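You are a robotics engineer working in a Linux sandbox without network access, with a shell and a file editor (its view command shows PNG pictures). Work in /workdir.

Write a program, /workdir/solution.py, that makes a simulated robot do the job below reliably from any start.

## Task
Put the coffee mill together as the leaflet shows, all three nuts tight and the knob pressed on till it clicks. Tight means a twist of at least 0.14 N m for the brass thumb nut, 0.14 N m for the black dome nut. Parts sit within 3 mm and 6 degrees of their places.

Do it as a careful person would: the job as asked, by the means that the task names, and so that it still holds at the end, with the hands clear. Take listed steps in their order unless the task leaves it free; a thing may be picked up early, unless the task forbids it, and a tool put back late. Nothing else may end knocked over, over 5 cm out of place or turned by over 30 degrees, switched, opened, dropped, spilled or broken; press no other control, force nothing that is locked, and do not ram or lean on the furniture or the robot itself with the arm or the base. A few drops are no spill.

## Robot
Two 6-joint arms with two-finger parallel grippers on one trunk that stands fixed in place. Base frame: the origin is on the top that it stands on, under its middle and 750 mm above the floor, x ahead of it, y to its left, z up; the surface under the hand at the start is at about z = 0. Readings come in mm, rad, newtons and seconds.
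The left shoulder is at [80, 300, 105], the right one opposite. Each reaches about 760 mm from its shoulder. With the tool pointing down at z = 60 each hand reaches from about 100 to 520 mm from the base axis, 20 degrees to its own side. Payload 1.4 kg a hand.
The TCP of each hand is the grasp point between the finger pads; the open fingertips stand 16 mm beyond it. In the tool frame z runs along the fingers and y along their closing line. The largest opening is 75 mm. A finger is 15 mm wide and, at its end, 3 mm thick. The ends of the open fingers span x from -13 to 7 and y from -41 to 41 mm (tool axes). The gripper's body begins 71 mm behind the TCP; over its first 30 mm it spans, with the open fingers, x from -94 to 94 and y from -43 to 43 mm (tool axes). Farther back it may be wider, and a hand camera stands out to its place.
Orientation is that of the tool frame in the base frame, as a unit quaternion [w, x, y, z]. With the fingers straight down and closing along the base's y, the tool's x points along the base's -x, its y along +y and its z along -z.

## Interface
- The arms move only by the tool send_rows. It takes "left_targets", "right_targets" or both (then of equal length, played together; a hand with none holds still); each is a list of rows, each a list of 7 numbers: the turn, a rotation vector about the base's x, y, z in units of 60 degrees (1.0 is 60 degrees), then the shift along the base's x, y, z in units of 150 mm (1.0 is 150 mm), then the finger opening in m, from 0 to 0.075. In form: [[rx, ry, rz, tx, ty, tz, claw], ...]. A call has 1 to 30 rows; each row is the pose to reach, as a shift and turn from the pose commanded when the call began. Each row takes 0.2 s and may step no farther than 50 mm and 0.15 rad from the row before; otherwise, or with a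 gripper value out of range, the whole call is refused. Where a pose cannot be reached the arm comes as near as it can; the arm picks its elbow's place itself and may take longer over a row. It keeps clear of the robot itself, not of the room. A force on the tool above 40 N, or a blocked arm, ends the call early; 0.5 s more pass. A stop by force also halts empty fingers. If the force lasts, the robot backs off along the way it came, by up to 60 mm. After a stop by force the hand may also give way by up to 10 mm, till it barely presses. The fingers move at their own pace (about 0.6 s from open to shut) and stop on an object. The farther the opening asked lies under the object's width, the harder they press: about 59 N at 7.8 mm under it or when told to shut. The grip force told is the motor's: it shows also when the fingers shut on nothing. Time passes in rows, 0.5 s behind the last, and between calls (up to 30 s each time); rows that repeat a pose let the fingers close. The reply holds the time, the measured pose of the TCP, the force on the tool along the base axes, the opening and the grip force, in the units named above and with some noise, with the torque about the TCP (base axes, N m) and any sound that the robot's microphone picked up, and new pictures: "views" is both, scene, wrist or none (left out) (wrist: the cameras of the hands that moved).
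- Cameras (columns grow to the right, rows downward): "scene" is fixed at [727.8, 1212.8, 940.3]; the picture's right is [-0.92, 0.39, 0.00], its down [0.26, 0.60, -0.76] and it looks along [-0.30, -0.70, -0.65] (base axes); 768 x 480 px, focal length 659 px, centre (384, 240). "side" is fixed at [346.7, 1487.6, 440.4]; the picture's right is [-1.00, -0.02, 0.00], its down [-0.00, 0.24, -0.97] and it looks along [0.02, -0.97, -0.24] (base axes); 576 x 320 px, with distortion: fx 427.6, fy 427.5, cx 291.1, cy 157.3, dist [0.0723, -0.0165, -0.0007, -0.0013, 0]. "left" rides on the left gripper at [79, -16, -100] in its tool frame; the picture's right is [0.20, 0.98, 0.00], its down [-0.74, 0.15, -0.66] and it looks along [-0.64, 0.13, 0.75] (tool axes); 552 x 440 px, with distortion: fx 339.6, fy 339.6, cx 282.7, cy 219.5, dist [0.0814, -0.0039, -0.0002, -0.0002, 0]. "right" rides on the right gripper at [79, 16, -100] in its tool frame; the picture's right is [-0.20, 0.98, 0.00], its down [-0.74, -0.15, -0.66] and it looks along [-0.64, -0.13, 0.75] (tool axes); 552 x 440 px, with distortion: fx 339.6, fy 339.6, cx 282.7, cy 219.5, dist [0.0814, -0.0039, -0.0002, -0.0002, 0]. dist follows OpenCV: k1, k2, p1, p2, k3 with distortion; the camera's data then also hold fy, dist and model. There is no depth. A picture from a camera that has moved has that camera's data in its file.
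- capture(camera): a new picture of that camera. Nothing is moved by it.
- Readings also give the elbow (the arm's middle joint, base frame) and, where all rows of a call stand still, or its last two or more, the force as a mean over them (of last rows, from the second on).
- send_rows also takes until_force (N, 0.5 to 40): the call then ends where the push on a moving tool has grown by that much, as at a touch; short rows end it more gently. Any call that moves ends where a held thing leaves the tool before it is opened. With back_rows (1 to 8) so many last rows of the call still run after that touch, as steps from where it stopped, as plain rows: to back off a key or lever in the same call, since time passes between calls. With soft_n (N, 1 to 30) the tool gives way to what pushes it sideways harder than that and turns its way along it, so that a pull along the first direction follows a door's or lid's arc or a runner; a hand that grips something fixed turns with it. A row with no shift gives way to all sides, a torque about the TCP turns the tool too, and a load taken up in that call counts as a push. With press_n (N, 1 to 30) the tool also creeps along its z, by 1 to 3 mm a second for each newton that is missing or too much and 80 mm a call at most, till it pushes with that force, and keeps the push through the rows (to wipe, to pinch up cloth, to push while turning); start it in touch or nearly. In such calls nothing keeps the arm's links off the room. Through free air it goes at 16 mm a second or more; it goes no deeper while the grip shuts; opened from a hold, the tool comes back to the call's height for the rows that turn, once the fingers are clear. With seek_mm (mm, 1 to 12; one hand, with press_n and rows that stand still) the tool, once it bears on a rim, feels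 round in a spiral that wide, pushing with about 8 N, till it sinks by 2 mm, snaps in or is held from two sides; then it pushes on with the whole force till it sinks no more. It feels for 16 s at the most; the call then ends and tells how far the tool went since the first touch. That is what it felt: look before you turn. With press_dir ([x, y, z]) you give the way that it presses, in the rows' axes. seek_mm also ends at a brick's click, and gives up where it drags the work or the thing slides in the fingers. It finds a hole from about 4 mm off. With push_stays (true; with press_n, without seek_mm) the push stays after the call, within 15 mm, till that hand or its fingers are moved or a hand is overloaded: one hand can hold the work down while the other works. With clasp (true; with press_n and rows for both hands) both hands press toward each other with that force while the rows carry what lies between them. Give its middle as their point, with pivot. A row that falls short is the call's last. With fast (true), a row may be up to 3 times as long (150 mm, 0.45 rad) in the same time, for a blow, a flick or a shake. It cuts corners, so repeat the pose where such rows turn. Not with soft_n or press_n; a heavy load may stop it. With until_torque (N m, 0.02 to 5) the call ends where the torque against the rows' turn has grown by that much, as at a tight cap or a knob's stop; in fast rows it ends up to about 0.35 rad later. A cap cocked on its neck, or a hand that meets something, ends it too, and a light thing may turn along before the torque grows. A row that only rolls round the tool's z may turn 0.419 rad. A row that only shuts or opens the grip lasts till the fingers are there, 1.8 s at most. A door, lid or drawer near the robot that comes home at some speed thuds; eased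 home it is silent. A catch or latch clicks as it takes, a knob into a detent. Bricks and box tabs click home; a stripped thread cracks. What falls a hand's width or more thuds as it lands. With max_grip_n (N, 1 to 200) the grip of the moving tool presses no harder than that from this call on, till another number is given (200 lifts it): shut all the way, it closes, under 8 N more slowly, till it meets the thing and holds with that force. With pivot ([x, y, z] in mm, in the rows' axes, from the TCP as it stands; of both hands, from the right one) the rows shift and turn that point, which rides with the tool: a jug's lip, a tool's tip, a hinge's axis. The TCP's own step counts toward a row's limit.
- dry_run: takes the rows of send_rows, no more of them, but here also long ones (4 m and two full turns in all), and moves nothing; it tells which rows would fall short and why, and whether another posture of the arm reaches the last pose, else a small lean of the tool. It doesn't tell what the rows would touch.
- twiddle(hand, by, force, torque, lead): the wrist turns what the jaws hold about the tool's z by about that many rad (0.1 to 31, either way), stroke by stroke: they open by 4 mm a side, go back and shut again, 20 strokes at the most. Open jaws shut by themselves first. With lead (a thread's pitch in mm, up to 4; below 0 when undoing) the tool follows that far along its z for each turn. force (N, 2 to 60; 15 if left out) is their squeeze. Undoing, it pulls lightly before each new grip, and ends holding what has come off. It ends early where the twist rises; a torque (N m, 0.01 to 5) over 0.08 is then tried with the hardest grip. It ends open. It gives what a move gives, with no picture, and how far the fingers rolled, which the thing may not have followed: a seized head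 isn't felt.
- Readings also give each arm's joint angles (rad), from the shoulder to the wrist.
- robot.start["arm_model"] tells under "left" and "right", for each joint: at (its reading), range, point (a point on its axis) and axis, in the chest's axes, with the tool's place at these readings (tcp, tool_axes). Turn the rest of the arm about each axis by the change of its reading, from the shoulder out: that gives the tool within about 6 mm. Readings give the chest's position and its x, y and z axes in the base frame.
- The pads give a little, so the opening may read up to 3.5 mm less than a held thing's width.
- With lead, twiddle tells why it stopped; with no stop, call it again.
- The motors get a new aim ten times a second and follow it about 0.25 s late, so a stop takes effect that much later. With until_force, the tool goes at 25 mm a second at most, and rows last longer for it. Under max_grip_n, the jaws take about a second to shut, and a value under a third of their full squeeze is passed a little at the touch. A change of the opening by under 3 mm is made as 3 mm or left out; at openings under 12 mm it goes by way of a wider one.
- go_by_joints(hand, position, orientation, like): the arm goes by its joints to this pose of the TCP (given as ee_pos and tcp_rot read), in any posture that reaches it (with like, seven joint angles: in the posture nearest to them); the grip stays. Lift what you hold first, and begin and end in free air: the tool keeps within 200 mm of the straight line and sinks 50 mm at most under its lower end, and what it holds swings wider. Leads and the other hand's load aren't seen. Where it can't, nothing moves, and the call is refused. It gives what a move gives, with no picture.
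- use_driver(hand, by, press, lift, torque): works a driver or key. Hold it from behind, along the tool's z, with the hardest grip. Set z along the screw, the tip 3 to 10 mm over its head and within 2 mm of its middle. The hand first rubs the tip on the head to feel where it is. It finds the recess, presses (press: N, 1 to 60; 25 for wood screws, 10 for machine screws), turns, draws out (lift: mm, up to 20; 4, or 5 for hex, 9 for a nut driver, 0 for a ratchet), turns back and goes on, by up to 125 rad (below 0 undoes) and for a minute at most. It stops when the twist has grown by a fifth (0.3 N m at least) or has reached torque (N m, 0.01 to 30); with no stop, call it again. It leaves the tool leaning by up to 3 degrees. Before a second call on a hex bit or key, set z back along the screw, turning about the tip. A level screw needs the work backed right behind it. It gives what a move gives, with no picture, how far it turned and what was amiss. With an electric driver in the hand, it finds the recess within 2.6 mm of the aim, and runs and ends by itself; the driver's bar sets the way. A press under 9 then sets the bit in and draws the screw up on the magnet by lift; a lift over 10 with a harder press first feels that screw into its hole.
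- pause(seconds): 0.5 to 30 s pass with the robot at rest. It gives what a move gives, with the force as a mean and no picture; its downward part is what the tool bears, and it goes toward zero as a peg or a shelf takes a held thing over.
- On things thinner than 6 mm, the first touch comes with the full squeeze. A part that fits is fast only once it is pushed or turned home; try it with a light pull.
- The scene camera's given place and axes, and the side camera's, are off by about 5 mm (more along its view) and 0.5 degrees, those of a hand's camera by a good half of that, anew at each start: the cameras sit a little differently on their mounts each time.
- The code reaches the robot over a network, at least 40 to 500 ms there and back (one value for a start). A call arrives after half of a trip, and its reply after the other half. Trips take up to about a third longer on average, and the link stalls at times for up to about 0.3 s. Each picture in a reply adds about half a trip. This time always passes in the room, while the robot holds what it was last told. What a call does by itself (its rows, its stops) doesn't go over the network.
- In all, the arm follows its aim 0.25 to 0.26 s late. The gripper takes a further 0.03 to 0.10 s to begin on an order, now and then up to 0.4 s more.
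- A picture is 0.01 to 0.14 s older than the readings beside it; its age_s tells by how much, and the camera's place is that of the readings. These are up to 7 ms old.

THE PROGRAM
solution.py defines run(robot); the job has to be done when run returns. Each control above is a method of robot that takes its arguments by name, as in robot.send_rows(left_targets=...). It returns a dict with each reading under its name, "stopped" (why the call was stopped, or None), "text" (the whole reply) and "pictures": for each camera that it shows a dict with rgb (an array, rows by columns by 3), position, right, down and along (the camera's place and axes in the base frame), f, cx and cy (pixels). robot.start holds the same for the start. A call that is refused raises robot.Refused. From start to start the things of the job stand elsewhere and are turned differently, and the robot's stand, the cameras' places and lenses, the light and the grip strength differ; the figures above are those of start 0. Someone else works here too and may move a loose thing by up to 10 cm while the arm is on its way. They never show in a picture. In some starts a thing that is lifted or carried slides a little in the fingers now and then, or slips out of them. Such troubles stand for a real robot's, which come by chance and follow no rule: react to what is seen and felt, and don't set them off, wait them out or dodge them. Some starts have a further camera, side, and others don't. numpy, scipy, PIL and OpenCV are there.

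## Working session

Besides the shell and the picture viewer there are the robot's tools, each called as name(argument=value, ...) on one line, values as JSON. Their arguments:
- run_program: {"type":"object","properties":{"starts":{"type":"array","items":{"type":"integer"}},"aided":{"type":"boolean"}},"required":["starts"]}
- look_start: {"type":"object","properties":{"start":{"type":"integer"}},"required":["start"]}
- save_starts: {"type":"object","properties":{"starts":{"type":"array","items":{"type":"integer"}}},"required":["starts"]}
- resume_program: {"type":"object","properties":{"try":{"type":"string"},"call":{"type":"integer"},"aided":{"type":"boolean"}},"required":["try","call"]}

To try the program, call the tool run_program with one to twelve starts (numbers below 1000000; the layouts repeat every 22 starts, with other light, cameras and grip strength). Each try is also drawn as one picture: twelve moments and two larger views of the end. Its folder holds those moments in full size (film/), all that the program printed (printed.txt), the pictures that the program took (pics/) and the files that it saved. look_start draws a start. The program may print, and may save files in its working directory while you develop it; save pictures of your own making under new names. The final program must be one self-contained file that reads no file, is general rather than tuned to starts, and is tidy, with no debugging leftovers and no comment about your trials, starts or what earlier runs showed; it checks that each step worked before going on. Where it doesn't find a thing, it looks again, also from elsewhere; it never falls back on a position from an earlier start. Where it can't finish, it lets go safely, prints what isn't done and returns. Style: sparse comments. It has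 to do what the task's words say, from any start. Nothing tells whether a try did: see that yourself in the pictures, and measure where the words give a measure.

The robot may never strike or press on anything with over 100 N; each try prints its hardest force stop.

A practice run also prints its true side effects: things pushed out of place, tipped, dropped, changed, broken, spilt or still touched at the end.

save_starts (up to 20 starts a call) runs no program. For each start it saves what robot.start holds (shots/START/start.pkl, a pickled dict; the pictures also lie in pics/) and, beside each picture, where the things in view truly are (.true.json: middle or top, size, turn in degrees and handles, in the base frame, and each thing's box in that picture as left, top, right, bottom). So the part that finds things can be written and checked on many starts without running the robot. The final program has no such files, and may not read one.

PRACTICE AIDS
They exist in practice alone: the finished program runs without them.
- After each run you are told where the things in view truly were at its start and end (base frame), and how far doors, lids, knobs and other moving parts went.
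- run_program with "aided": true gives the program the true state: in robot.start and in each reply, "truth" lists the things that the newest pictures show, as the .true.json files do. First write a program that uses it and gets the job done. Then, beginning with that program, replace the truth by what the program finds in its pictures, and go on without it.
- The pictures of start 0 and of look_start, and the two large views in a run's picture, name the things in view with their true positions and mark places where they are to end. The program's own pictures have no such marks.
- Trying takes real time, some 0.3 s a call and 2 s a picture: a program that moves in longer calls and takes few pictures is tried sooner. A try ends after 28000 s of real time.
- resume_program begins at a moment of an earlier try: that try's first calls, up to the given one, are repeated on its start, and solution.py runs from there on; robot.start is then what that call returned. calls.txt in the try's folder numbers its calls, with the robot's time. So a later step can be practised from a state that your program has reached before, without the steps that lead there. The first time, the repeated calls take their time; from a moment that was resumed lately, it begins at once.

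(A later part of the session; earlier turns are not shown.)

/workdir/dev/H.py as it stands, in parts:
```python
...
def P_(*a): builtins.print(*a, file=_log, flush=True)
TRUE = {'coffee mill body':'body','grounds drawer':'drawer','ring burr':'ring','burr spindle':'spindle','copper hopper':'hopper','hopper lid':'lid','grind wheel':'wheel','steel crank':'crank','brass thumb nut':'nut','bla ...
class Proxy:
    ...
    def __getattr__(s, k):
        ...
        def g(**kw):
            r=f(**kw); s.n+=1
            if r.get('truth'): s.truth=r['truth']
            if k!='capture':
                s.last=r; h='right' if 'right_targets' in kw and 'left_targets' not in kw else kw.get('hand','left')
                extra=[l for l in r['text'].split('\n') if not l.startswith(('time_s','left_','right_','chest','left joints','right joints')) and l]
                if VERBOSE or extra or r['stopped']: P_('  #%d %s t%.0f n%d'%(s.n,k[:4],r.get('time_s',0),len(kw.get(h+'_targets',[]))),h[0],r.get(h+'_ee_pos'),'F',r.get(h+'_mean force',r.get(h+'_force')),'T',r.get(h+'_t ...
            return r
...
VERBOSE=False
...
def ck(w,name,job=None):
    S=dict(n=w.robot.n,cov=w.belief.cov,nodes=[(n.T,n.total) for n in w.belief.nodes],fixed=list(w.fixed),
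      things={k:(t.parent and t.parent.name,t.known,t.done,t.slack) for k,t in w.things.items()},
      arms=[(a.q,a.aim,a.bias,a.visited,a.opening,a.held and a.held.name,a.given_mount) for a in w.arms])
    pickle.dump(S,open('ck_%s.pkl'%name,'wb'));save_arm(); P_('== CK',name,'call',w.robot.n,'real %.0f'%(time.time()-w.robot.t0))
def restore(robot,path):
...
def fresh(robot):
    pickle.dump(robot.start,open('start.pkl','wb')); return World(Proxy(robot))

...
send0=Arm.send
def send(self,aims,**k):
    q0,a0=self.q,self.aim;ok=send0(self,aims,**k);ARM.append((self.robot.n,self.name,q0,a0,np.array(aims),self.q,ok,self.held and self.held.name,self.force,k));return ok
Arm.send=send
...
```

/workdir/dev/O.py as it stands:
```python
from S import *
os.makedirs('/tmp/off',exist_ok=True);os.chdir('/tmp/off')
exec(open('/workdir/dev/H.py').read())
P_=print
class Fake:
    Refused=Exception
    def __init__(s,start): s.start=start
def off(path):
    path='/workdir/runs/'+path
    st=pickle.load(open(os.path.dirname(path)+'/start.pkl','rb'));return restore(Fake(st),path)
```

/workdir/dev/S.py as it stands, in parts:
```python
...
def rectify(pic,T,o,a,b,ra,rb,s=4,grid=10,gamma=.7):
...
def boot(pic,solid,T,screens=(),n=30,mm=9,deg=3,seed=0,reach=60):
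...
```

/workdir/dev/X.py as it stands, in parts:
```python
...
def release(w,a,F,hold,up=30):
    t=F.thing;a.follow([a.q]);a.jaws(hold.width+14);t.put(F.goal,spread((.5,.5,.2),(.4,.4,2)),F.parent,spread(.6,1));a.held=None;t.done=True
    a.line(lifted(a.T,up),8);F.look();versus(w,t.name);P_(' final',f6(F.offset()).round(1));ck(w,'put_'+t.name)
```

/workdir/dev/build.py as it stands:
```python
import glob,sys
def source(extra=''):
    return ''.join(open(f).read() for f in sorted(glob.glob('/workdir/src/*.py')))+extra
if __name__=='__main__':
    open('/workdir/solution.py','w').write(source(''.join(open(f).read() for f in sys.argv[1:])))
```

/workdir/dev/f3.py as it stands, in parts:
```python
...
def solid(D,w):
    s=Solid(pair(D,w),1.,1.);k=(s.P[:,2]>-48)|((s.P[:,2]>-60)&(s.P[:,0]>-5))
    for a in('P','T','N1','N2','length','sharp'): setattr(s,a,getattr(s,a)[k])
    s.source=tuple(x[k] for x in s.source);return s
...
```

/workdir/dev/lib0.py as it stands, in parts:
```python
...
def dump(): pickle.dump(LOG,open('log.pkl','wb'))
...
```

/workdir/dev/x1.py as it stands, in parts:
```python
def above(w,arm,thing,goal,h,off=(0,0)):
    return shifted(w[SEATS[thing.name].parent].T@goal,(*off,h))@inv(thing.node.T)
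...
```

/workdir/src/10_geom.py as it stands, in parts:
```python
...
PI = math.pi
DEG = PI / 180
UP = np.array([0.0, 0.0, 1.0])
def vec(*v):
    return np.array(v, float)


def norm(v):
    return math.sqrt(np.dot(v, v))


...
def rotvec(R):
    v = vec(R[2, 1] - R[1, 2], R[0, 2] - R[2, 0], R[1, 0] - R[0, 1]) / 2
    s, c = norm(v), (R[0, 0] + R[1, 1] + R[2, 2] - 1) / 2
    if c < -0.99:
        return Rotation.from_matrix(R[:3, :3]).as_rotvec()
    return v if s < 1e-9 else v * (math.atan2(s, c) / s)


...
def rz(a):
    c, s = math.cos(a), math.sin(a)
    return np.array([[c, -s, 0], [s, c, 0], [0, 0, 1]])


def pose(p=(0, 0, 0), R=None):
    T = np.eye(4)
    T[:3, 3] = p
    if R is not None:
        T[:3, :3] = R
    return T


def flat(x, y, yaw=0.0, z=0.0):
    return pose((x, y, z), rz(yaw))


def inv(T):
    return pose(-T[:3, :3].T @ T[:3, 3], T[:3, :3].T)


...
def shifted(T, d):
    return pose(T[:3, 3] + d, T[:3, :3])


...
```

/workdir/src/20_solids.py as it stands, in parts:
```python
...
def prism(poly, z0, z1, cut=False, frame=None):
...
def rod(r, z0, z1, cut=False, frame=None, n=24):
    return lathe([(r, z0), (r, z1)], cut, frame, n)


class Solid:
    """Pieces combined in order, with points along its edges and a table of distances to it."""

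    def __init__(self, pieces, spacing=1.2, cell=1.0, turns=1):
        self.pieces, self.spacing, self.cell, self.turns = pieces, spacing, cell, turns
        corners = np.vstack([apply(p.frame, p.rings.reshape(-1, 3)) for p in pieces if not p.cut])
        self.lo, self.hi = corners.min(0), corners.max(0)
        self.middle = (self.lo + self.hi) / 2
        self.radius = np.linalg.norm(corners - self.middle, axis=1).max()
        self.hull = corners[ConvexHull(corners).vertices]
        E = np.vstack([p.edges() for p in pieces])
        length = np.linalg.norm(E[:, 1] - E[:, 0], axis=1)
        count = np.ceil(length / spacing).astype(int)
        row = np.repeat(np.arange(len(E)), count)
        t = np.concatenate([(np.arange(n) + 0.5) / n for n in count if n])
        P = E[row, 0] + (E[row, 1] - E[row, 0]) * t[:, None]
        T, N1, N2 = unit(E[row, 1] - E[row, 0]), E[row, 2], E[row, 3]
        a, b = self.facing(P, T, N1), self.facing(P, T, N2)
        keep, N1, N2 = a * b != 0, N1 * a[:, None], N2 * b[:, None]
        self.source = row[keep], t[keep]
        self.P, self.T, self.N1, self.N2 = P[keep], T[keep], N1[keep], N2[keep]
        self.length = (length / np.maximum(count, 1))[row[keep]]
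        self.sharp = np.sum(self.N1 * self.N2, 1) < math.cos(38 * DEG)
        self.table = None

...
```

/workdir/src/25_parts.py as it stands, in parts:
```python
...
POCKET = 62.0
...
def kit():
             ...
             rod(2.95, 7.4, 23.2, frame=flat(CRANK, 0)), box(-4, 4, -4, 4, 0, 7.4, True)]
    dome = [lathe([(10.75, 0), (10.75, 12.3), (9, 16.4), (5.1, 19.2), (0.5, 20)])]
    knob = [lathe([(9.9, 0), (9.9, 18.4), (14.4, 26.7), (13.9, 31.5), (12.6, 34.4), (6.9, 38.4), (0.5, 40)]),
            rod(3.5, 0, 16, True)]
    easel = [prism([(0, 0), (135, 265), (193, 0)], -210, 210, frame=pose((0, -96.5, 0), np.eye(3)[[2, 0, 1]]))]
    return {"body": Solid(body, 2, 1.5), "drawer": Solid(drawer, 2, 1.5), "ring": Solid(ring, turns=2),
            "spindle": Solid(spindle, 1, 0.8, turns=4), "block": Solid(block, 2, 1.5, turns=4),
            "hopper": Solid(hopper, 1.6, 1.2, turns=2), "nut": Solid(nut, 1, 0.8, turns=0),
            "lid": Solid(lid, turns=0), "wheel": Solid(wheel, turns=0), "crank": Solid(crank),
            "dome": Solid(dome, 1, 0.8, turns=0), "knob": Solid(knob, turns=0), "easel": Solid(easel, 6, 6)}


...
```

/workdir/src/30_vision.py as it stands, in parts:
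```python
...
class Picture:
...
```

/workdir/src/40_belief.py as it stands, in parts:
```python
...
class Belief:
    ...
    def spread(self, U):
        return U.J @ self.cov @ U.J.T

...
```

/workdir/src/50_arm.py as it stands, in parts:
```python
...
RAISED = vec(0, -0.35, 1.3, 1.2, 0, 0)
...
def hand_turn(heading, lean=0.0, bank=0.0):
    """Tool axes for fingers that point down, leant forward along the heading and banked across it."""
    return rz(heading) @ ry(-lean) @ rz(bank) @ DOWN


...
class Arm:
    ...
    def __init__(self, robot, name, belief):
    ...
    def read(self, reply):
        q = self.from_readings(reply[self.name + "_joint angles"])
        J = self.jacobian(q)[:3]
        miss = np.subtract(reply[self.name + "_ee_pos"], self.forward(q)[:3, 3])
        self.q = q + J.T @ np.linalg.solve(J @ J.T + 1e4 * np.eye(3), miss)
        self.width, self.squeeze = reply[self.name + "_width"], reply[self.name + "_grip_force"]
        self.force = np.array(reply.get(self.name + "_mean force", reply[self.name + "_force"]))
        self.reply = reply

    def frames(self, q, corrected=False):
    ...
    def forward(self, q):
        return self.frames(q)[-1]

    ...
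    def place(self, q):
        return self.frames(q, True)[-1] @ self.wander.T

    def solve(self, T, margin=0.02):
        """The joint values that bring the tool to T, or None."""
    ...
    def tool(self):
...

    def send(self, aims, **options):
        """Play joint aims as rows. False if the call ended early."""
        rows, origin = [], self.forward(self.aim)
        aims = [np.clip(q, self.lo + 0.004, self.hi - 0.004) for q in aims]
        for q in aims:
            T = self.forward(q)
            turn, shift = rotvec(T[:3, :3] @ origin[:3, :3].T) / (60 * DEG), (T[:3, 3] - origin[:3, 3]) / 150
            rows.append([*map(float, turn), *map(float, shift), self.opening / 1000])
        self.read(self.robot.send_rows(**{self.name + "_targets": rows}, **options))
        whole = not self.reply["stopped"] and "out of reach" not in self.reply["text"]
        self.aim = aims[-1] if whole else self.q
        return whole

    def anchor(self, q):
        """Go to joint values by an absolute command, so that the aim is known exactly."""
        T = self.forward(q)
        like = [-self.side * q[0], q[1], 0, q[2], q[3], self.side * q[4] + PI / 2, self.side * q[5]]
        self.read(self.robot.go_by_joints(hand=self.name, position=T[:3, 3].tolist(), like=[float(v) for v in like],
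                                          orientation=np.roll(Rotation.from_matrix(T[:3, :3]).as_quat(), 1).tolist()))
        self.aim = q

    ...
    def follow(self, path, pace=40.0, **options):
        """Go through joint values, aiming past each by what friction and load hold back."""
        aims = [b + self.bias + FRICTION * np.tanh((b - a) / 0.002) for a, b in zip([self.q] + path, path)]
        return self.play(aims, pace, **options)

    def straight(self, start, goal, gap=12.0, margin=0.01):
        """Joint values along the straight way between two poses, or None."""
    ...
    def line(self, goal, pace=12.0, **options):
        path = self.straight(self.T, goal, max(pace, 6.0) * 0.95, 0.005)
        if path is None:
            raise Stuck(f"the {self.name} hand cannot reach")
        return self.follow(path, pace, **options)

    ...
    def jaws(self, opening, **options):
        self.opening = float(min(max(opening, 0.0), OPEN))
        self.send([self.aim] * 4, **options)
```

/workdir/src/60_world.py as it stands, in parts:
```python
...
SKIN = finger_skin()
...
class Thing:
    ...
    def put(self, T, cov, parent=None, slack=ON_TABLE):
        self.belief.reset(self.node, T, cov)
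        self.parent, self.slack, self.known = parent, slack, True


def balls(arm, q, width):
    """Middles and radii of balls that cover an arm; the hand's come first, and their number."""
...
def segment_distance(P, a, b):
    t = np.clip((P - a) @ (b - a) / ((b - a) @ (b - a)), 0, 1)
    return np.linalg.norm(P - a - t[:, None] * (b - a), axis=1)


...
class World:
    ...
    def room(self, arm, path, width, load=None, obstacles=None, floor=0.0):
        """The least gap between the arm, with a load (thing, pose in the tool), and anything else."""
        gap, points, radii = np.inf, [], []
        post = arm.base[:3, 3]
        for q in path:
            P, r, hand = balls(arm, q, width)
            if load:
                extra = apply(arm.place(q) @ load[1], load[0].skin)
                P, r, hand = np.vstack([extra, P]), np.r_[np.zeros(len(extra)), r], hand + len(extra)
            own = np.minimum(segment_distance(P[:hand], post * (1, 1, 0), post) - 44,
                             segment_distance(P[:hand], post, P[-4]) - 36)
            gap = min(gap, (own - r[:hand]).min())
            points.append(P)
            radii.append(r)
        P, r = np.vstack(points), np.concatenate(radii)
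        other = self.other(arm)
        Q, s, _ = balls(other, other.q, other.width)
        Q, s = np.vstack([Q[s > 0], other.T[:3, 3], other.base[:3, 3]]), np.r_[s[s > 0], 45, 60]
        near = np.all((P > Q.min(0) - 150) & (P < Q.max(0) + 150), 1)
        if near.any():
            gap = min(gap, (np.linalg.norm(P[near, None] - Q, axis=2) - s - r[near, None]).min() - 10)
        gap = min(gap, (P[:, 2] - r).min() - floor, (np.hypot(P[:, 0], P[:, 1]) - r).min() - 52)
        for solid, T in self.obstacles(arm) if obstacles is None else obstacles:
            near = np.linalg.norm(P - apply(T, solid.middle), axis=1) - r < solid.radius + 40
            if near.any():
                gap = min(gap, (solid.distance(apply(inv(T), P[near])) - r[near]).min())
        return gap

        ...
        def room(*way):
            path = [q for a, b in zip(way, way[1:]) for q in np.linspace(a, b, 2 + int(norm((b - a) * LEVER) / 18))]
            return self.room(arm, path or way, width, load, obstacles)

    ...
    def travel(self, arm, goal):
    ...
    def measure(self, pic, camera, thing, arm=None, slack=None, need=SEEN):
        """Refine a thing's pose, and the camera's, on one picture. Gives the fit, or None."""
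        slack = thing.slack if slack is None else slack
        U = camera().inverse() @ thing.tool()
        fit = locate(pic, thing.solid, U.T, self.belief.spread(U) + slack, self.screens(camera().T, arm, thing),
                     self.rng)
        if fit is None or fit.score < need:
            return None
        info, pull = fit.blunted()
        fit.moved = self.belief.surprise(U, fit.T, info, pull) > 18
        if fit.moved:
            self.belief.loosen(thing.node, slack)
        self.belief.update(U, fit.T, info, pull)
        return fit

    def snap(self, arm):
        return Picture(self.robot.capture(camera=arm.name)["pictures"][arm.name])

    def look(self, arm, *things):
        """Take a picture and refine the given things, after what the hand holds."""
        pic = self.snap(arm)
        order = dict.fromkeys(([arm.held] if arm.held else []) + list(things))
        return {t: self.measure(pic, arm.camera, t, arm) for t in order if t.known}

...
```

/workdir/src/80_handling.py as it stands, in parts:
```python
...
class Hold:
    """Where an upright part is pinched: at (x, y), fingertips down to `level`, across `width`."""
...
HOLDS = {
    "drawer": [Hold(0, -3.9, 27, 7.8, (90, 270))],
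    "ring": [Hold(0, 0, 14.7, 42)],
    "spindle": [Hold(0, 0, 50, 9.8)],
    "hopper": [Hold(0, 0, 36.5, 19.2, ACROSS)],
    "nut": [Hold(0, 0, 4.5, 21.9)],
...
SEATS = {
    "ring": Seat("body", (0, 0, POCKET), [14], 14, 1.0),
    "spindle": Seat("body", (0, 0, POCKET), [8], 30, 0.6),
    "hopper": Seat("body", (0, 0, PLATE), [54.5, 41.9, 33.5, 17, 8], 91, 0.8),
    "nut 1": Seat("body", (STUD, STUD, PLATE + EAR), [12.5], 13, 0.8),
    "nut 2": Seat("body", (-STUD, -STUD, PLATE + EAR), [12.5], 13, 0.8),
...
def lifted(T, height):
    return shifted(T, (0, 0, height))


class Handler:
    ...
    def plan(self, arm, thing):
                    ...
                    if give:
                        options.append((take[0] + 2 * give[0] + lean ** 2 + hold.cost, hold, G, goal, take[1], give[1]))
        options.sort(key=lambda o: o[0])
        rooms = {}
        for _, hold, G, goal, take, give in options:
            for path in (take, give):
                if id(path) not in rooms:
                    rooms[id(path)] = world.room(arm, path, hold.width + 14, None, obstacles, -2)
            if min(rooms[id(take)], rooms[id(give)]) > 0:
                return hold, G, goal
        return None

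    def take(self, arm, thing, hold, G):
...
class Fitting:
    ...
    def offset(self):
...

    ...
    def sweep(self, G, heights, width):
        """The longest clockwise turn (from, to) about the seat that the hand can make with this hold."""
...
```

View /workdir/view/a.png

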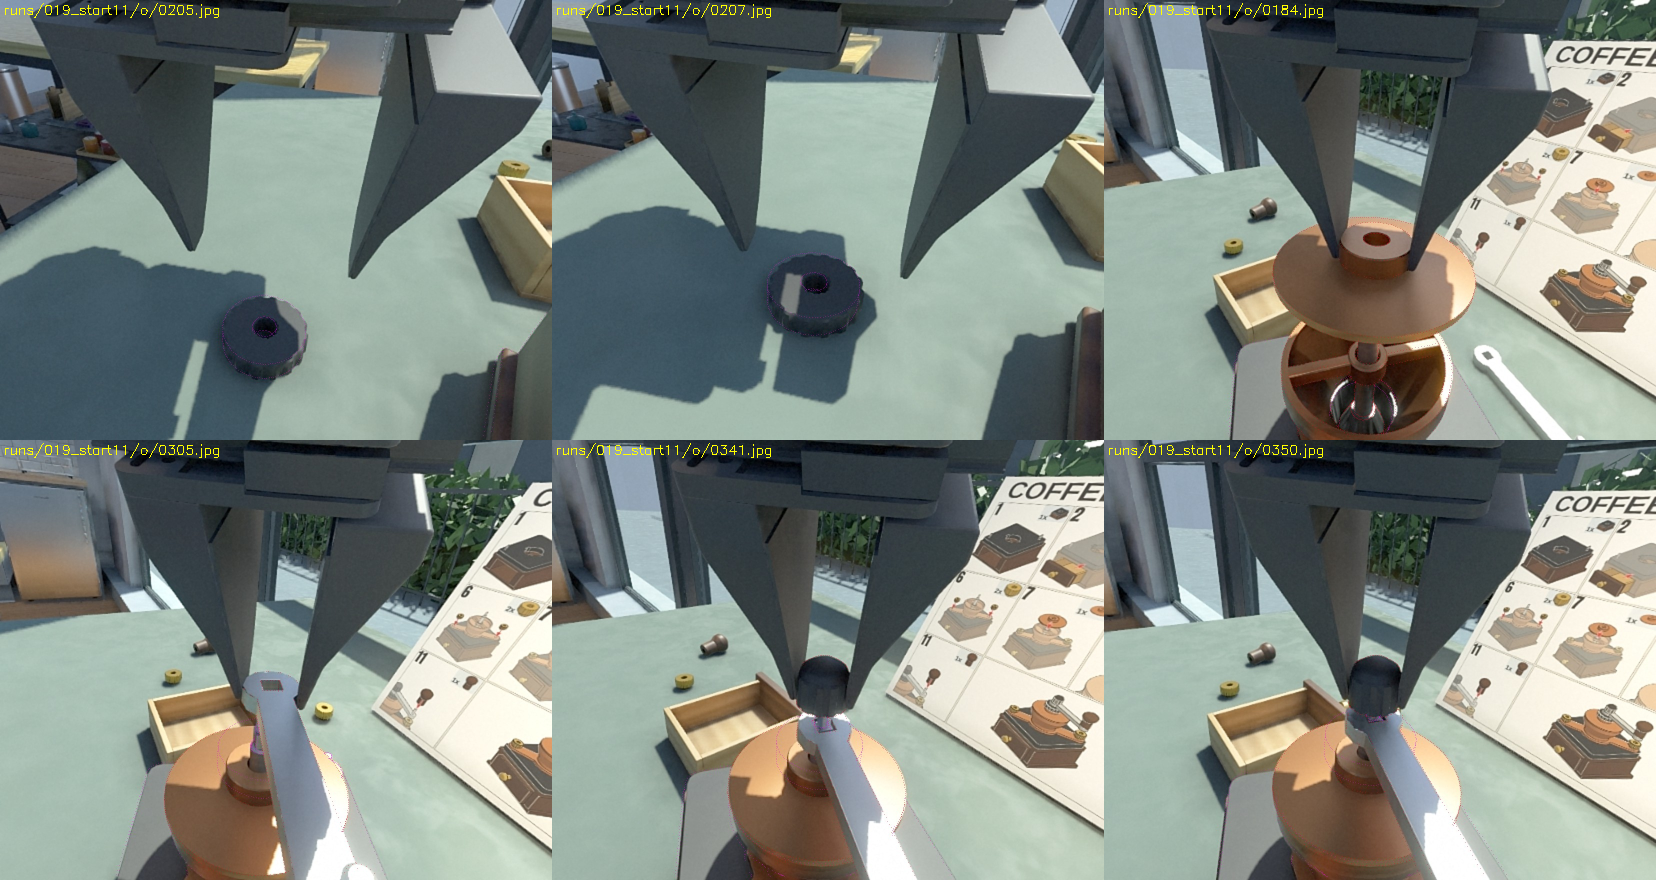

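```bash
cd /workdir && cat > dev/x7.py <<'E'
def dry(a,aims):
    rows,origin=[],a.forward(a.aim)
    for q in aims:
        T=a.forward(q);rows.append([*map(float,rotvec(T[:3,:3]@origin[:3,:3].T)/(60*DEG)),*map(float,(T[:3,3]-origin[:3,3])/150),a.opening/1000])
    return a.robot._r.dry_run(**{a.name+'_targets':rows})
def run(robot):
    w=fresh(robot);a=w.left;rng=np.random.default_rng(0);out=[]
    a.anchor(RAISED);w.right.anchor(RAISED+vec(-.6,0,0,0,0,0))
    for k in range(260):
        mast=k%2
        while True:
            c=vec(0,0) if mast else a.base[:2,3];ang=rng.uniform(-PI,PI);r=rng.uniform(40,130)
            T=pose((c[0]+r*math.cos(ang),c[1]+r*math.sin(ang),rng.choice([15,25,100,190])),hand_turn(rng.uniform(-PI,PI),rng.uniform(-.5,.7)))
            far=shifted(T,vec(math.cos(ang),math.sin(ang),0)*110)
            path=a.straight(far,T,5,.03)
            if path and a.solve(far) is not None and np.abs(np.diff(path,axis=0)).max()<.2 and w.room(a,[path[0]],75,None,[],-50)>25 and w.room(a,path,75,None,[],-50)<-5: break
        top=RAISED+path[0]*(1,0,0,0,0,1);way=list(np.linspace(a.aim,top,4)[1:])+list(np.linspace(top,path[0],5)[1:])+path[1:]
        try: r=dry(a,way[:30])
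        except Exception as e: P_('refused',e);continue
        out.append((way[:30],r['text'],mast))
        if k<3: P_({x:r[x] for x in r if x!='pictures'})
    pickle.dump(out,open('dry.pkl','wb'))
E
python dev/build.py dev/H.py dev/X.py dev/x7.py
```

```text
(no output)
```

run_program(starts=[11], aided=true)

```text
start 11: the program ran to its end; ended at 80 s after 262 calls; force stops 0; side effects: none; picture: runs/020_start11/film.png
truly, at the start (base frame, mm): coffee mill body middle [225.0, 406.0, 47.0], turned 158.0 degrees; grounds drawer middle [280.0, 586.0, 21.0], turned 89.0 degrees; ring burr middle [304.0, 54.0, 11.0], turned 105.0 degrees; burr spindle middle [263.0, 193.0, 63.0], turned -121.0 degrees; copper hopper middle [68.0, 748.0, 23.0], turned 117.0 degrees; hopper lid middle [162.0, 23.0, 7.0], turned 65.0 degrees; grind wheel middle [80.0, 472.0, 5.0], turned -178.0 degrees; steel crank middle [370.0, 376.0, 12.0], turned -106.0 degrees; brass thumb nut middle [260.0, 717.0, 8.0], turned 145.0 degrees; brass thumb nut middle [405.0, 570.0, 8.0], turned 129.0 degrees; black dome nut middle [411.0, 129.0, 10.0], turned -140.0 degrees; crank knob middle [334.0, 792.0, 13.0], turned -171.0 degrees; ring shelf middle [341.0, -270.0, 6.0], turned -90.0 degrees; leaflet middle [561.0, 344.0, 133.0], turned -92.0 degrees; wooden pillar middle [228.0, -280.0, 60.0], turned -90.0 degrees; wooden pillar middle [228.0, -330.0, 60.0], turned -90.0 degrees
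truly, at the end (base frame, mm): coffee mill body middle [225.0, 406.0, 47.0], turned 158.0 degrees; grounds drawer middle [280.0, 586.0, 21.0], turned 89.0 degrees; ring burr middle [304.0, 54.0, 11.0], turned 105.0 degrees; burr spindle middle [263.0, 193.0, 63.0], turned -121.0 degrees; copper hopper middle [68.0, 748.0, 23.0], turned 117.0 degrees; hopper lid middle [162.0, 23.0, 7.0], turned 65.0 degrees; grind wheel middle [80.0, 472.0, 5.0], turned -178.0 degrees; steel crank middle [370.0, 376.0, 12.0], turned -106.0 degrees; brass thumb nut middle [260.0, 717.0, 8.0], turned 145.0 degrees; brass thumb nut middle [405.0, 570.0, 8.0], turned 129.0 degrees; black dome nut middle [411.0, 129.0, 10.0], turned -140.0 degrees; crank knob middle [334.0, 792.0, 13.0], turned -171.0 degrees; wooden pillar middle [228.0, -380.0, 60.0], turned -90.0 degrees; wooden pillar middle [176.0, -380.0, 60.0], turned -90.0 degrees; wooden pillar middle [228.0, -330.0, 60.0], turned -90.0 degrees; wooden pillar middle [176.0, -330.0, 60.0], turned -90.0 degrees
```

```bash
cd /workdir; head -c 1500 runs/020_start11/log.txt; cat > dev/y6.py <<'E'
from O import *
import re,collections
D=pickle.load(open('/workdir/runs/020_start11/dry.pkl','rb'))
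print(collections.Counter(re.sub(r'[-\d.]+','N',t)[-160:] for _,t,_ in D).most_common(6))
E
cd dev; python y6.py
```

```text
{'stopped': None, 'text': "left hand would fall short: row 23, 24, 25, 26, 27, 28 (row 23: the arm would meet the robot's body; short by 6.0 mm and 0.0 rad; no clear posture reaches the last pose from here)", 'left hand would fall short': "row 23, 24, 25, 26, 27, 28 (row 23: the arm would meet the robot's body; short by 6.0 mm and 0.0 rad; no clear posture reaches the last pose from here)", 'truth': [{'name': 'coffee mill body', 'centre': [225.0, 406.0, 47.0], 'size': [140.0, 138.0, 93.0], 'yaw': 158.0, 'tilt': 0, 'foot_top_z': [0.0, 93.0]}, {'name': 'grounds drawer', 'centre': [280.0, 586.0, 21.0], 'size': [104.0, 136.0, 42.0], 'yaw': 89.0, 'tilt': 0, 'foot_top_z': [0.0, 42.0]}, {'name': 'ring burr', 'centre': [304.0, 54.0, 11.0], 'size': [53.0, 42.0, 22.0], 'yaw': 105.0, 'tilt': 0, 'foot_top_z': [0.0, 22.0]}, {'name': 'burr spindle', 'centre': [263.0, 193.0, 63.0], 'size': [25.0, 25.0, 113.0], 'yaw': -121.0, 'tilt': 0, 'foot_top_z': [6.0, 119.0]}, {'name': 'copper hopper', 'centre': [68.0, 748.0, 23.0], 'size': [127.0, 127.0, 46.0], 'yaw': 117.0, 'tilt': 0, 'foot_top_z': [0.0, 46.0]}, {'name': 'hopper lid', 'centre': [162.0, 23.0, 7.0], 'size': [82.0, 82.0, 14.0], 'yaw': 65.0, 'tilt': 0, 'foot_top_z': [0.0, 14.0]}, {'name': 'grind wheel', 'centre': [80.0, 472.0, 5.0], 'size': [40.0, 40.0, 10.0], 'yaw': -178.0, 'tilt': 0, 'foot_top_z': [0.0, 10.0]}, {'name': 'steel crank', 'centre': [370.0, 376.0, 12.0], 'size': [106.0, 24.0, 24.0], 'yaw': -106.0, 'tilt': 0, 'foot_top_z': [0[("N, N, N, N, N, N, N, N, N, N, N, N, N, N (row N: the arm would meet the robot's body; short by N mm and N rad; no clear posture reaches the last pose from here)", 79), (" the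 robot's body; short by N mm and N rad; no clear posture reaches the last pose from here; it does with the tool turned by [N, N, N] rad about the base axes)", 48), ('every row is in reach', 28), ("ow N, N, N, N, N, N, N, N, N, N, N, N, N (row N: the arm would meet the robot's body; short by N mm and N rad; no clear posture reaches the last pose from here)", 13), ('N, N, N, N, N, N, N, N, N, N, N, N (row N: joint N at its end (N is at the shoulder); short by N mm and N rad; no clear posture reaches the last pose from here)', 11), ("d would fall short: row N, N, N, N, N, N (row N: the arm would meet the robot's body; short by N mm and N rad; no clear posture reaches the last pose from here)", 9)]
```

```bash
cd /workdir/dev && cat > y6.py <<'E'
from O import *
import re,collections
D=pickle.load(open('/workdir/runs/020_start11/dry.pkl','rb'))
st=pickle.load(open('/workdir/runs/020_start11/start.pkl','rb'));w=World(Proxy(Fake(st)));a=w.left
S=[]
for way,t,mast in D:
    m=re.search(r'\(row (\d+): ([^;]*);',t)
    k=int(m.group(1))-1 if m else len(way)
    hit=bool(m) and 'body' in m.group(2)
    if k>=9: S.append((way[k-1],way[k] if hit else None,mast))
pickle.dump(S,open('/tmp/selfcol.pkl','wb'))
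def gaps(q):
    P,r,n=balls(a,q,75);post=a.base[:3,3];ns=len(SKIN)*2
    groups={'fing':slice(0,ns),'slide':slice(ns,ns+20),'cam':slice(ns+20,ns+23),'body':slice(ns+23,ns+25),'wr':slice(ns+25,ns+28),'fore':slice(ns+28,ns+34)}
    d={'post':segment_distance(P,post*(1,1,0),post)-r,'upper':segment_distance(P,post,P[-4])-r,'mast':np.hypot(P[:,0],P[:,1])-r}
    d['post']-=44;d['upper']-=36;d['mast']-=52
    o={(k,g):v[s].min() for k,v in d.items() for g,s in groups.items() if not(k=='upper' and g=='fore')}
    k=min(o,key=o.get);i=np.argmin(d[k[0]][groups[k[1]]]);return k,o[k],P[groups[k[1]]][i]
R=collections.defaultdict(list)
for q0,q1,mast in S:
    k,g,p=gaps(q0);R[k].append((round(g),int(p[2]),q1 is not None))
for k,v in R.items():
    print(k,'limit',sorted([(g,z) for g,z,h in v if h],key=lambda x:x[1]),'\n   free',sorted([(g,z) for g,z,h in v if not h]))
E
python y6.py
```

```text
('post', 'fing') limit [(53, 12), (55, 13), (53, 13), (10, 40), (15, 59), (21, 68), (21, 69), (20, 70), (50, 70), (63, 70), (22, 70), (27, 79), (24, 80), (23, 80), (22, 86), (23, 88), (27, 105), (24, 117), (21, 124), (17, 126), (24, 126), (21, 132), (31, 138)] 
   free []
('mast', 'slide') limit [(25, 66), (-6, 81), (-7, 94), (-18, 98), (-18, 98), (-20, 99), (-6, 100), (-11, 100), (-17, 101), (-20, 105), (-15, 108), (-15, 108), (-13, 109), (-18, 114), (-24, 114), (-11, 115), (-20, 122), (-17, 124), (-11, 125), (-22, 126), (-19, 128), (-27, 131), (-26, 133), (23, 163), (-49, 170), (8, 174), (-11, 175), (-43, 179), (-9, 181), (-41, 193), (-42, 196), (7, 205), (-2, 207), (5, 209), (15, 275)] 
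   free [(-63, 298), (-61, 284), (-57, 269), (-55, 206), (-51, 187), (-38, 201), (-34, 196), (-22, 198), (-17, 119), (-14, 183), (-12, 103), (-10, 94), (-8, 111), (-8, 123), (-6, 106)]
('post', 'cam') limit [(0, 51), (16, 56), (41, 63), (14, 71), (13, 85), (13, 89), (20, 97), (9, 104), (18, 108), (7, 109), (18, 110), (15, 110), (14, 110), (6, 113), (14, 121), (3, 125), (14, 130), (14, 130), (7, 131), (15, 132), (18, 132), (16, 134), (14, 134), (11, 134), (14, 137), (12, 139), (16, 139), (14, 167)] 
   free []
('mast', 'cam') limit [(-31, 96), (-21, 120), (-17, 141), (-22, 147), (-3, 148), (-50, 148), (-23, 150)] 
   free [(-40, 139), (-38, 131), (-28, 211), (-14, 210), (-12, 228), (-11, 144), (-9, 189), (-8, 150)]
('post', 'slide') limit [(46, 76), (7, 81), (19, 83), (13, 88), (50, 89), (12, 89), (17, 90), (39, 90), (18, 91), (45, 92), (28, 93), (37, 93), (35, 93), (22, 94), (32, 94), (43, 95), (18, 99), (22, 99), (22, 100), (22, 100), (25, 101), (30, 101), (17, 101), (23, 102), (25, 102), (20, 102), (34, 102), (18, 103), (24, 103), (21, 103), (23, 106), (31, 107), (26, 109), (25, 110), (44, 117)] 
   free []
('upper', 'cam') limit [(23, 139), (19, 141), (8, 144), (21, 144), (15, 147), (21, 148), (17, 148), (16, 151), (9, 152), (14, 155), (14, 156), (16, 172), (7, 191), (5, 192), (1, 195), (3, 211), (2, 216), (0, 221)] 
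   free []
('mast', 'fing') limit [(-1, 59), (-6, 68), (2, 70), (-21, 145)] 
   free [(-13, 154)]
('mast', 'wr') limit [(-21, 200), (-47, 366)] 
   free [(-70, 374)]
('mast', 'fore') limit [] 
   free [(-19, 245), (-9, 347), (-5, 292)]
```

```bash
cd /workdir/dev && cat > y7.py <<'E'
from O import *
from scipy.optimize import least_squares
S=pickle.load(open('/tmp/selfcol.pkl','rb'))
st=pickle.load(open('/workdir/runs/020_start11/start.pkl','rb'));w=World(Proxy(Fake(st)));a=w.left
post=a.base[:3,3];print(post)
Q=[((q0+q1)/2 if q1 is not None else q0,q1 is not None) for q0,q1,m in S]
T=np.array([a.forward(q) for q,_ in Q]);E=np.array([a.frames(q)[2][:3,3] for q,_ in Q]);Sh=np.array([a.frames(q)[1][:3,3] for q,_ in Q]);hit=np.array([h for _,h in Q])
nearpost=np.hypot(*(T[:,:2,3]-post[:2]).T)<np.hypot(*T[:,:2,3].T)
def seg(P,A,B):
    t=np.clip(np.sum((P-A)*(B-A),-1)/np.sum((B-A)**2,-1),0,1);return np.linalg.norm(P-A-t[...,None]*(B-A),axis=-1)
x0=np.array([0,40,0,20, 0,-40,0,20, -40,45,-75,30, -40,-45,-75,30, 87,-17,-107,30, -44,0,-120,45, 45,20,105,36, 60,32,150.,0])
def gap(x,soft=1.5):
    B=x[:24].reshape(-1,4);P=np.einsum('nij,kj->nki',T[:,:3,:3],B[:,:3])+T[:,None,:3,3]
    d=[seg(P,post*(1,1,0)+UP*x[25],post*(1,1,0)+UP*x[26])-x[24],seg(P,Sh[:,None],E[:,None])-x[27],np.linalg.norm(P-post*(1,1,0),axis=2)-x[28],seg(P,vec(x[31],0,0),vec(x[31],0,x[30]))-x[29]]
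    d=(np.array(d)-B[:,3]).transpose(1,0,2).reshape(len(T),-1);m=d.min(1);return m-soft*np.log(np.exp(-(d-m[:,None])/soft).sum(1)),d.argmin(1)
def res(x,s):
    g,_=gap(x,s);return np.r_[np.where(hit,g,np.minimum(g,0)),(x-x0)*.05]
x=x0
for s in (6,3,1): x=least_squares(res,x,args=(s,),loss='soft_l1',f_scale=3).x
g,k=gap(x,.1);print(x[:24].reshape(-1,4).round(),x[24:].round());print('post',np.sort(g[hit&nearpost]).round());print('mast',np.sort(g[hit&~nearpost]).round(),g[~hit].round());print(np.bincount(k,minlength=24).reshape(4,6))
E
python y7.py
```

```text
[ 60. 300. 105.]
[[  47.   74.   41.    3.]
 [  66. -137.  -41.    6.]
 [ -32.   12.  -99.   62.]
 [ -83.  -52.  -97.   34.]
 [  89.  -20. -139.   23.]
 [ -33.  -68. -131.   29.]] [ 45. 104. 132.  39.  37.  30. 176. -23.]
post [-14. -12. -10. -10.  -9.  -9.  -9.  -8.  -7.  -6.  -6.  -5.  -5.  -4.  -4.  -4.  -4.  -4.  -4.  -4.  -3.  -3.  -3.  -3.  -3.  -3.  -3.  -2.  -2.  -2.  -2.  -2.  -2.  -1.  -1.  -1.  -1.  -1.  -1.  -1.  -1.  -1.  -1.
  -1.  -0.  -0.  -0.  -0.  -0.  -0.  -0.  -0.   0.   0.   0.   0.   0.   1.   1.   1.   1.   1.   1.   1.   1.   1.   1.   1.   1.   1.   2.   2.   2.   2.   2.   2.   2.   2.   2.   3.   3.   3.   3.   3.   3.   3.
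   4.   4.   4.   4.   4.   6.   6.   7.   8.   8.  10.  10.  11.  13.  18.  19.  21.  21.]
mast [-14. -12. -11. -11.  -8.  -6.  -6.  -6.  -4.  -4.  -3.  -2.  -2.  -2.  -1.  -1.  -1.  -1.  -0.  -0.  -0.   0.   0.   0.   0.   1.   1.   1.   2.   2.   2.   2.   3.   4.   4.   6.   7.   9.  11.  11.  15.  16.  21.
  23.  24.  24.  26.  32.] [  0.  -1.  53.  39.   7.  -2.  29.  42.  65.  17.   4.  24.  37.  -4.  44.   3.  -8.  24.  -1.  10.  39. -18.  38.  46.  59.  14.  -1. -12.]
[[ 4  4  0  1  2  3]
 [ 0  4 25  2 42  7]
 [ 7  3  0  0  0  0]
 [10  5 25 15 11 10]]
```

```bash
cd /workdir && ls runs/019_start11/pics | head -20 | tr '\n' ' '; cat runs/019_start11/pics/$(ls runs/019_start11/pics | grep json | grep -v true | sed -n 12p) | head -c 700; grep -n "capture" runs/019_start11/calls.txt | sed -n 1,60p | tail -45 | head -16
```

```text
203_left.json 203_left.png 209_left.json 209_left.png 211_left.json 211_left.png 215_left.json 215_left.png 218_left.json 218_left.png 221_left.json 221_left.png 223_left.json 223_left.png 228_left.json 228_left.png 231_left.json 231_left.png 238_left.json 238_left.png {"position": [109.6, 367.0, 143.2], "right": [-0.9708, -0.2267, -0.0789], "down": [-0.1953, 0.5545, 0.8089], "along": [-0.1396, 0.8007, -0.5827], "f": 339.6, "cx": 282.7, "cy": 219.5, "fy": 339.6, "dist": [0.0814, -0.0039, -0.0002, -0.0002, 0], "model": "radial", "age_s": 0.094}49:49 91.2 s capture
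54:54 97.2 s capture
60:60 107.3 s capture
64:64 113.6 s capture
68:68 124.7 s capture
70:70 127.1 s capture
74:74 131.5 s capture
82:82 143.0 s capture
84:84 148.5 s capture
86:86 151.6 s capture
92:92 159.4 s capture
96:96 164.8 s capture
99:99 173.1 s capture
101:101 175.5 s capture
104:104 178.9 s capture
111:111 188.7 s capture
```

```bash
cd /workdir && df -h . | tail -1; du -sh runs; cat > dev/y8.py <<'E'
from O import *
import json,glob
def load(f):
    d=json.load(open(f));d['rgb']=cv2.imread(f[:-4]+'png')[:,:,::-1];return Picture(d)
fs=sorted(f for f in glob.glob('/workdir/runs/019_start11/pics/*left.json'))
K=kit();ims=[]
def notched(r0,r1,n=20,share=.5):
    a=np.array([(k+t)*2*PI/n for k in range(n) for t in (0,share,(1+share)/2)]);r=np.tile([r1,r1,r0],n)
    return Solid([prism(np.c_[r*np.cos(a),r*np.sin(a)],0,9.6),rod(5.6,0,9.6,True)])
for f in fs[10:13]:
    p=load(f);T=inv(p.given)@flat(80,472);b=boot(p,K['wheel'],T,n=10);print(f[-14:],'%.2f'%b.score)
    ims.append(rectify(p,b.T,(0,0,9.6),(1,0,0),(0,1,0),(-25,25),(-25,25),s=10,gamma=.4))
cv2.imwrite('/workdir/view/a.png',np.hstack(ims))
E
cd dev; python y8.py
```

```text
/dev/vda        252G  2.1G   80G   3% /
416M	runsTraceback (most recent call last):
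  File "/workdir/dev/y8.py", line 11, in <module>
    p=load(f);T=inv(p.given)@flat(80,472);b=boot(p,K['wheel'],T,n=10);print(f[-14:],'%.2f'%b.score)
                                            ~~~~^^^^^^^^^^^^^^^^^^^^^
  File "/workdir/dev/S.py", line 48, in boot
    return max((Fit(pic,solid,T1,T1,spread(8,5),screens,(6,4,2.5,1.5,1)) for s,T1 in c0[:6]),key=lambda f:f.score)
ValueError: max() iterable argument is empty
```

View /workdir/view/a.png

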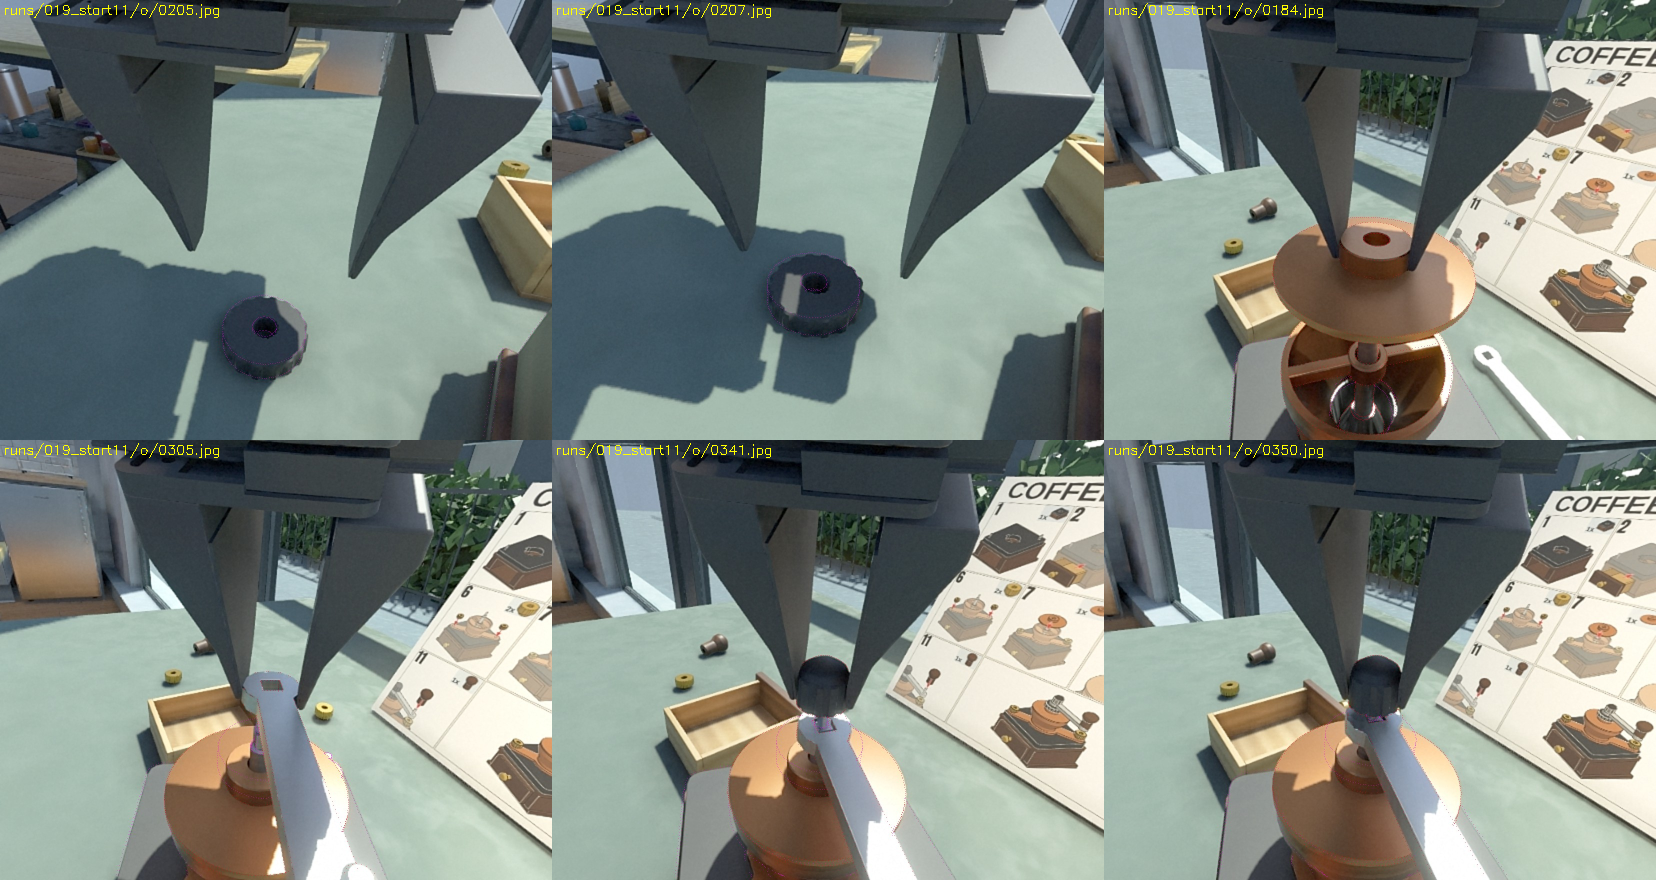

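```bash
cd /workdir/dev && sed -i 's/^for f in fs\[10:13\]:/fs=[f for f in fs if norm(np.subtract(json.load(open(f))["position"][:2],(80,420)))<70 and json.load(open(f))["position"][2]<200];print(fs)\nfor f in fs[:3]:/' y8.py && python y8.py
```

```text
['/workdir/runs/019_start11/pics/245_left.json', '/workdir/runs/019_start11/pics/247_left.json', '/workdir/runs/019_start11/pics/258_left.json', '/workdir/runs/019_start11/pics/270_left.json']
/245_left.json 0.52
/247_left.json 0.50
/258_left.json 0.53
```

View /workdir/view/a.png

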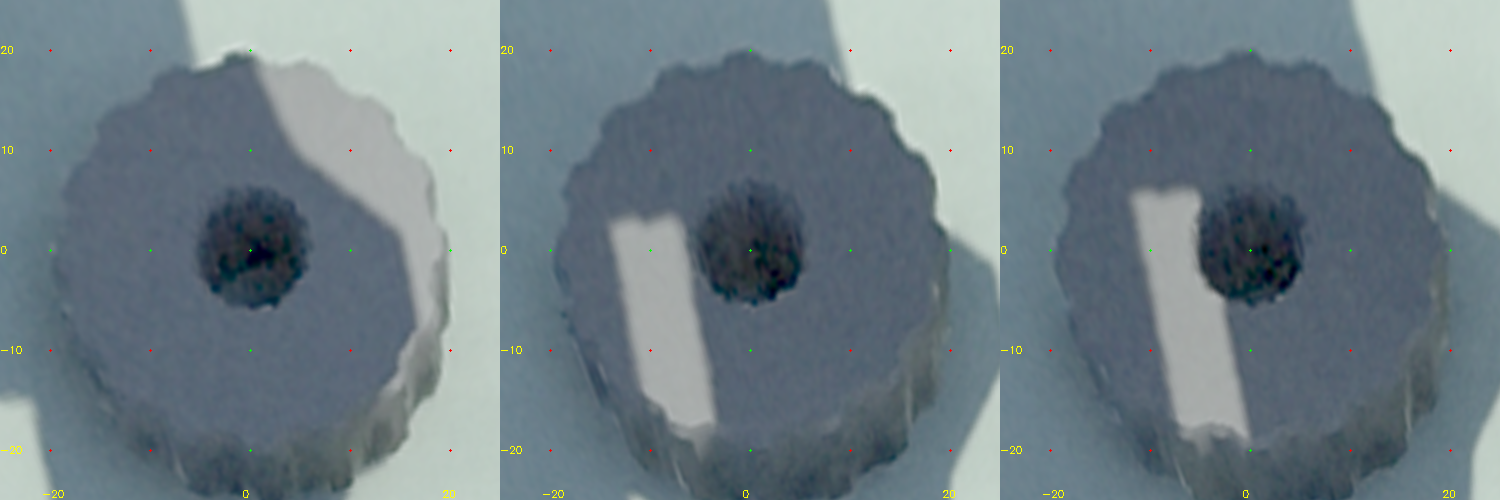

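```bash
cd /workdir && python - <<'E'
import re
def sub(f,a,b,n=1):
    s=open(f).read();assert a in s,(f,a);open(f,'w').write(s.replace(a,b,n))
sub('src/50_arm.py','''    def send(self, aims, **options):
        """Play joint aims as rows. False if the call ended early."""
        rows, origin = [], self.forward(self.aim)
        aims = [np.clip(q, self.lo + 0.004, self.hi - 0.004) for q in aims]
        for q in aims:
            T = self.forward(q)
            turn, shift = rotvec(T[:3, :3] @ origin[:3, :3].T) / (60 * DEG), (T[:3, 3] - origin[:3, 3]) / 150
            rows.append([*map(float, turn), *map(float, shift), self.opening / 1000])
        self.read(self.robot.send_rows(**{self.name + "_targets": rows}, **options))
''','''    def rows(self, aims, openings=None):
        rows, origin = [], self.forward(self.aim)
        for q, opening in zip(aims, openings or [self.opening] * len(aims)):
            T = self.forward(q)
            turn, shift = rotvec(T[:3, :3] @ origin[:3, :3].T) / (60 * DEG), (T[:3, 3] - origin[:3, 3]) / 150
            rows.append([*map(float, turn), *map(float, shift), opening / 1000])
        return {self.name + "_targets": rows}

    def allowed(self, path):
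        """Whether the robot's own check lets the arm through these joint values, coming from above."""
        top = RAISED + path[0] * (1, 0, 0, 0, 0, 1)
        aims = [*np.linspace(self.aim, top, 6)[1:], *np.linspace(top, path[0], 5)[1:], *path[1:]]
        return "meet" not in self.robot.dry_run(**self.rows(aims))["text"]

    def send(self, aims, openings=None, **options):
        """Play joint aims as rows. False if the call ended early."""
        aims = [np.clip(q, self.lo + 0.004, self.hi - 0.004) for q in aims]
        self.read(self.robot.send_rows(**self.rows(aims, openings), **options))
        self.opening = openings[-1] if openings else self.opening
''')
sub('src/50_arm.py','''        self.reply = reply
''','''        self.torque, self.reply = np.array(reply[self.name + "_torque"]), reply
''')
sub('src/60_world.py','post) - 44,','post) - 58,');sub('src/60_world.py','P[-4]) - 36)','P[-4]) - 46)')
sub('src/60_world.py','fit.score < need:','fit.score < need * thing.solid.crisp:')
sub('src/20_solids.py','cell=1.0, turns=1):\n        self.pieces, self.spacing, self.cell, self.turns = pieces, spacing, cell, turns','cell=1.0, turns=1, crisp=1.0):\n        self.pieces, self.spacing, self.cell, self.turns, self.crisp = pieces, spacing, cell, turns, crisp')
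sub('src/25_parts.py','Solid(wheel, turns=0)','Solid(wheel, turns=0, crisp=0.7)')
sub('src/80_handling.py','''            if min(rooms[id(take)], rooms[id(give)]) > 0:
                return hold, G, goal''','''            if min(rooms[id(take)], rooms[id(give)]) > 0:
                if arm.allowed(take[::-1]):
                    return hold, G, goal
                rooms[id(take)] = -1''')
sub('dev/H.py',"if k!='capture':","if k not in('capture','dry_run'):")
sub('dev/H.py',"def send(self,aims,**k):\n    q0,a0=self.q,self.aim;ok=send0(self,aims,**k)","def send(self,aims,*a,**k):\n    q0,a0=self.q,self.aim;ok=send0(self,aims,*a,**k)")
sub('dev/O.py',"    def __init__(s,start): s.start=start","    def __init__(s,start): s.start=start\n    def dry_run(s,**k): return {'text':''}")
E
cat > dev/x6.py <<'E'
def goals(self,thing):
    seat=SEATS[thing.name];turns=4 if thing.name=='crank' else thing.solid.turns or 24
    return [pose(seat.place, rz(2 * PI * k / turns)) for k in range(turns)]
Handler.goals=goals
HOLDS['crank']=[Hold(0,0,1,23.3,(0,180,20,-20,160,200))]
def tru(w,*names):
    P_('   ',[(n,x['yaw'],x['foot_top_z'][0],x['tilt']) for n in names for x in w.robot.truth if TRUE.get(x['name'])==n])
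def run(robot):
    global VERBOSE
    w=restore(robot,'/workdir/runs/013_start11/ck_hopper_views.pkl');a=w.left;H=Handler(w)
    a.anchor(a.q);w.right.anchor(RAISED)
    for n in ('lid','wheel','crank'):
        F,h=put(w,a,H,n);release(w,a,F,h,25)
    F,hold=put(w,a,H,'dome');ck(w,'dome_on')
    t=w['dome'];h=F.offset()[2];a.follow([a.q]);a.jaws(33);a.held=None
    seat=SEATS['dome'];t.put(pose(seat.place+h*UP),spread((.3,.3,1),(.3,.3,1)),w['spindle'],spread((.3,.3,2),(.3,.3,1)));F.goal=pose(seat.place);F.parent=w['body'];F.goal=pose((0,0,POCKET+91.4))
    best=None
    for lean in (0,5,10,15,20,25):
        G=hold.tool(0,lean*DEG);hi,lo=F.sweep(G,(0,6),33);P_('lean',lean,hi/DEG,lo/DEG)
        if best is None or hi-lo>best[0]-best[1]: best=hi,lo,G
    hi,lo,G=best;hi-=.1;lo+=.1
    def J(x,h): return a.solve(w['body'].T@F.goal@flat(0,0,x,h)@G,0.005)
    a.line(lifted(a.T,25));w.travel(a,J(lo,25) if J(lo,25) is not None else J(lo,8));F.look();a.line(a.place(J(lo,h)))
    n=math.ceil((hi-lo)/.25);tight=0
    for k in range(26):
        back=[J(x,h) for x in np.linspace(lo,hi,n+1)];h2=max(0,h-(hi-lo)/2/PI);turn=[J(x,y-1) for x,y in zip(np.linspace(hi,lo,n+1),np.linspace(h,h2,n+1))][1:];h=h2
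        a.send([a.aim]+back[1:]+back[-1:]*2+turn+turn[-1:],[33]*(n+2)+[0]*(n+2),fast=True,max_grip_n=28)
        P_('stroke',k,'h %.1f'%h,a.torque,a.force,'lag',((a.aim-a.q)*1000).round(),a.width,a.squeeze)
        w.snap(a);tru(w,'dome','crank','spindle');ck(w,'stroke%d'%k)
        tight+=abs(a.torque[2])>.22
        if tight>1: break
    a.jaws(33)
E
python dev/build.py dev/H.py dev/X.py dev/x6.py
```

```text
(no output)
```

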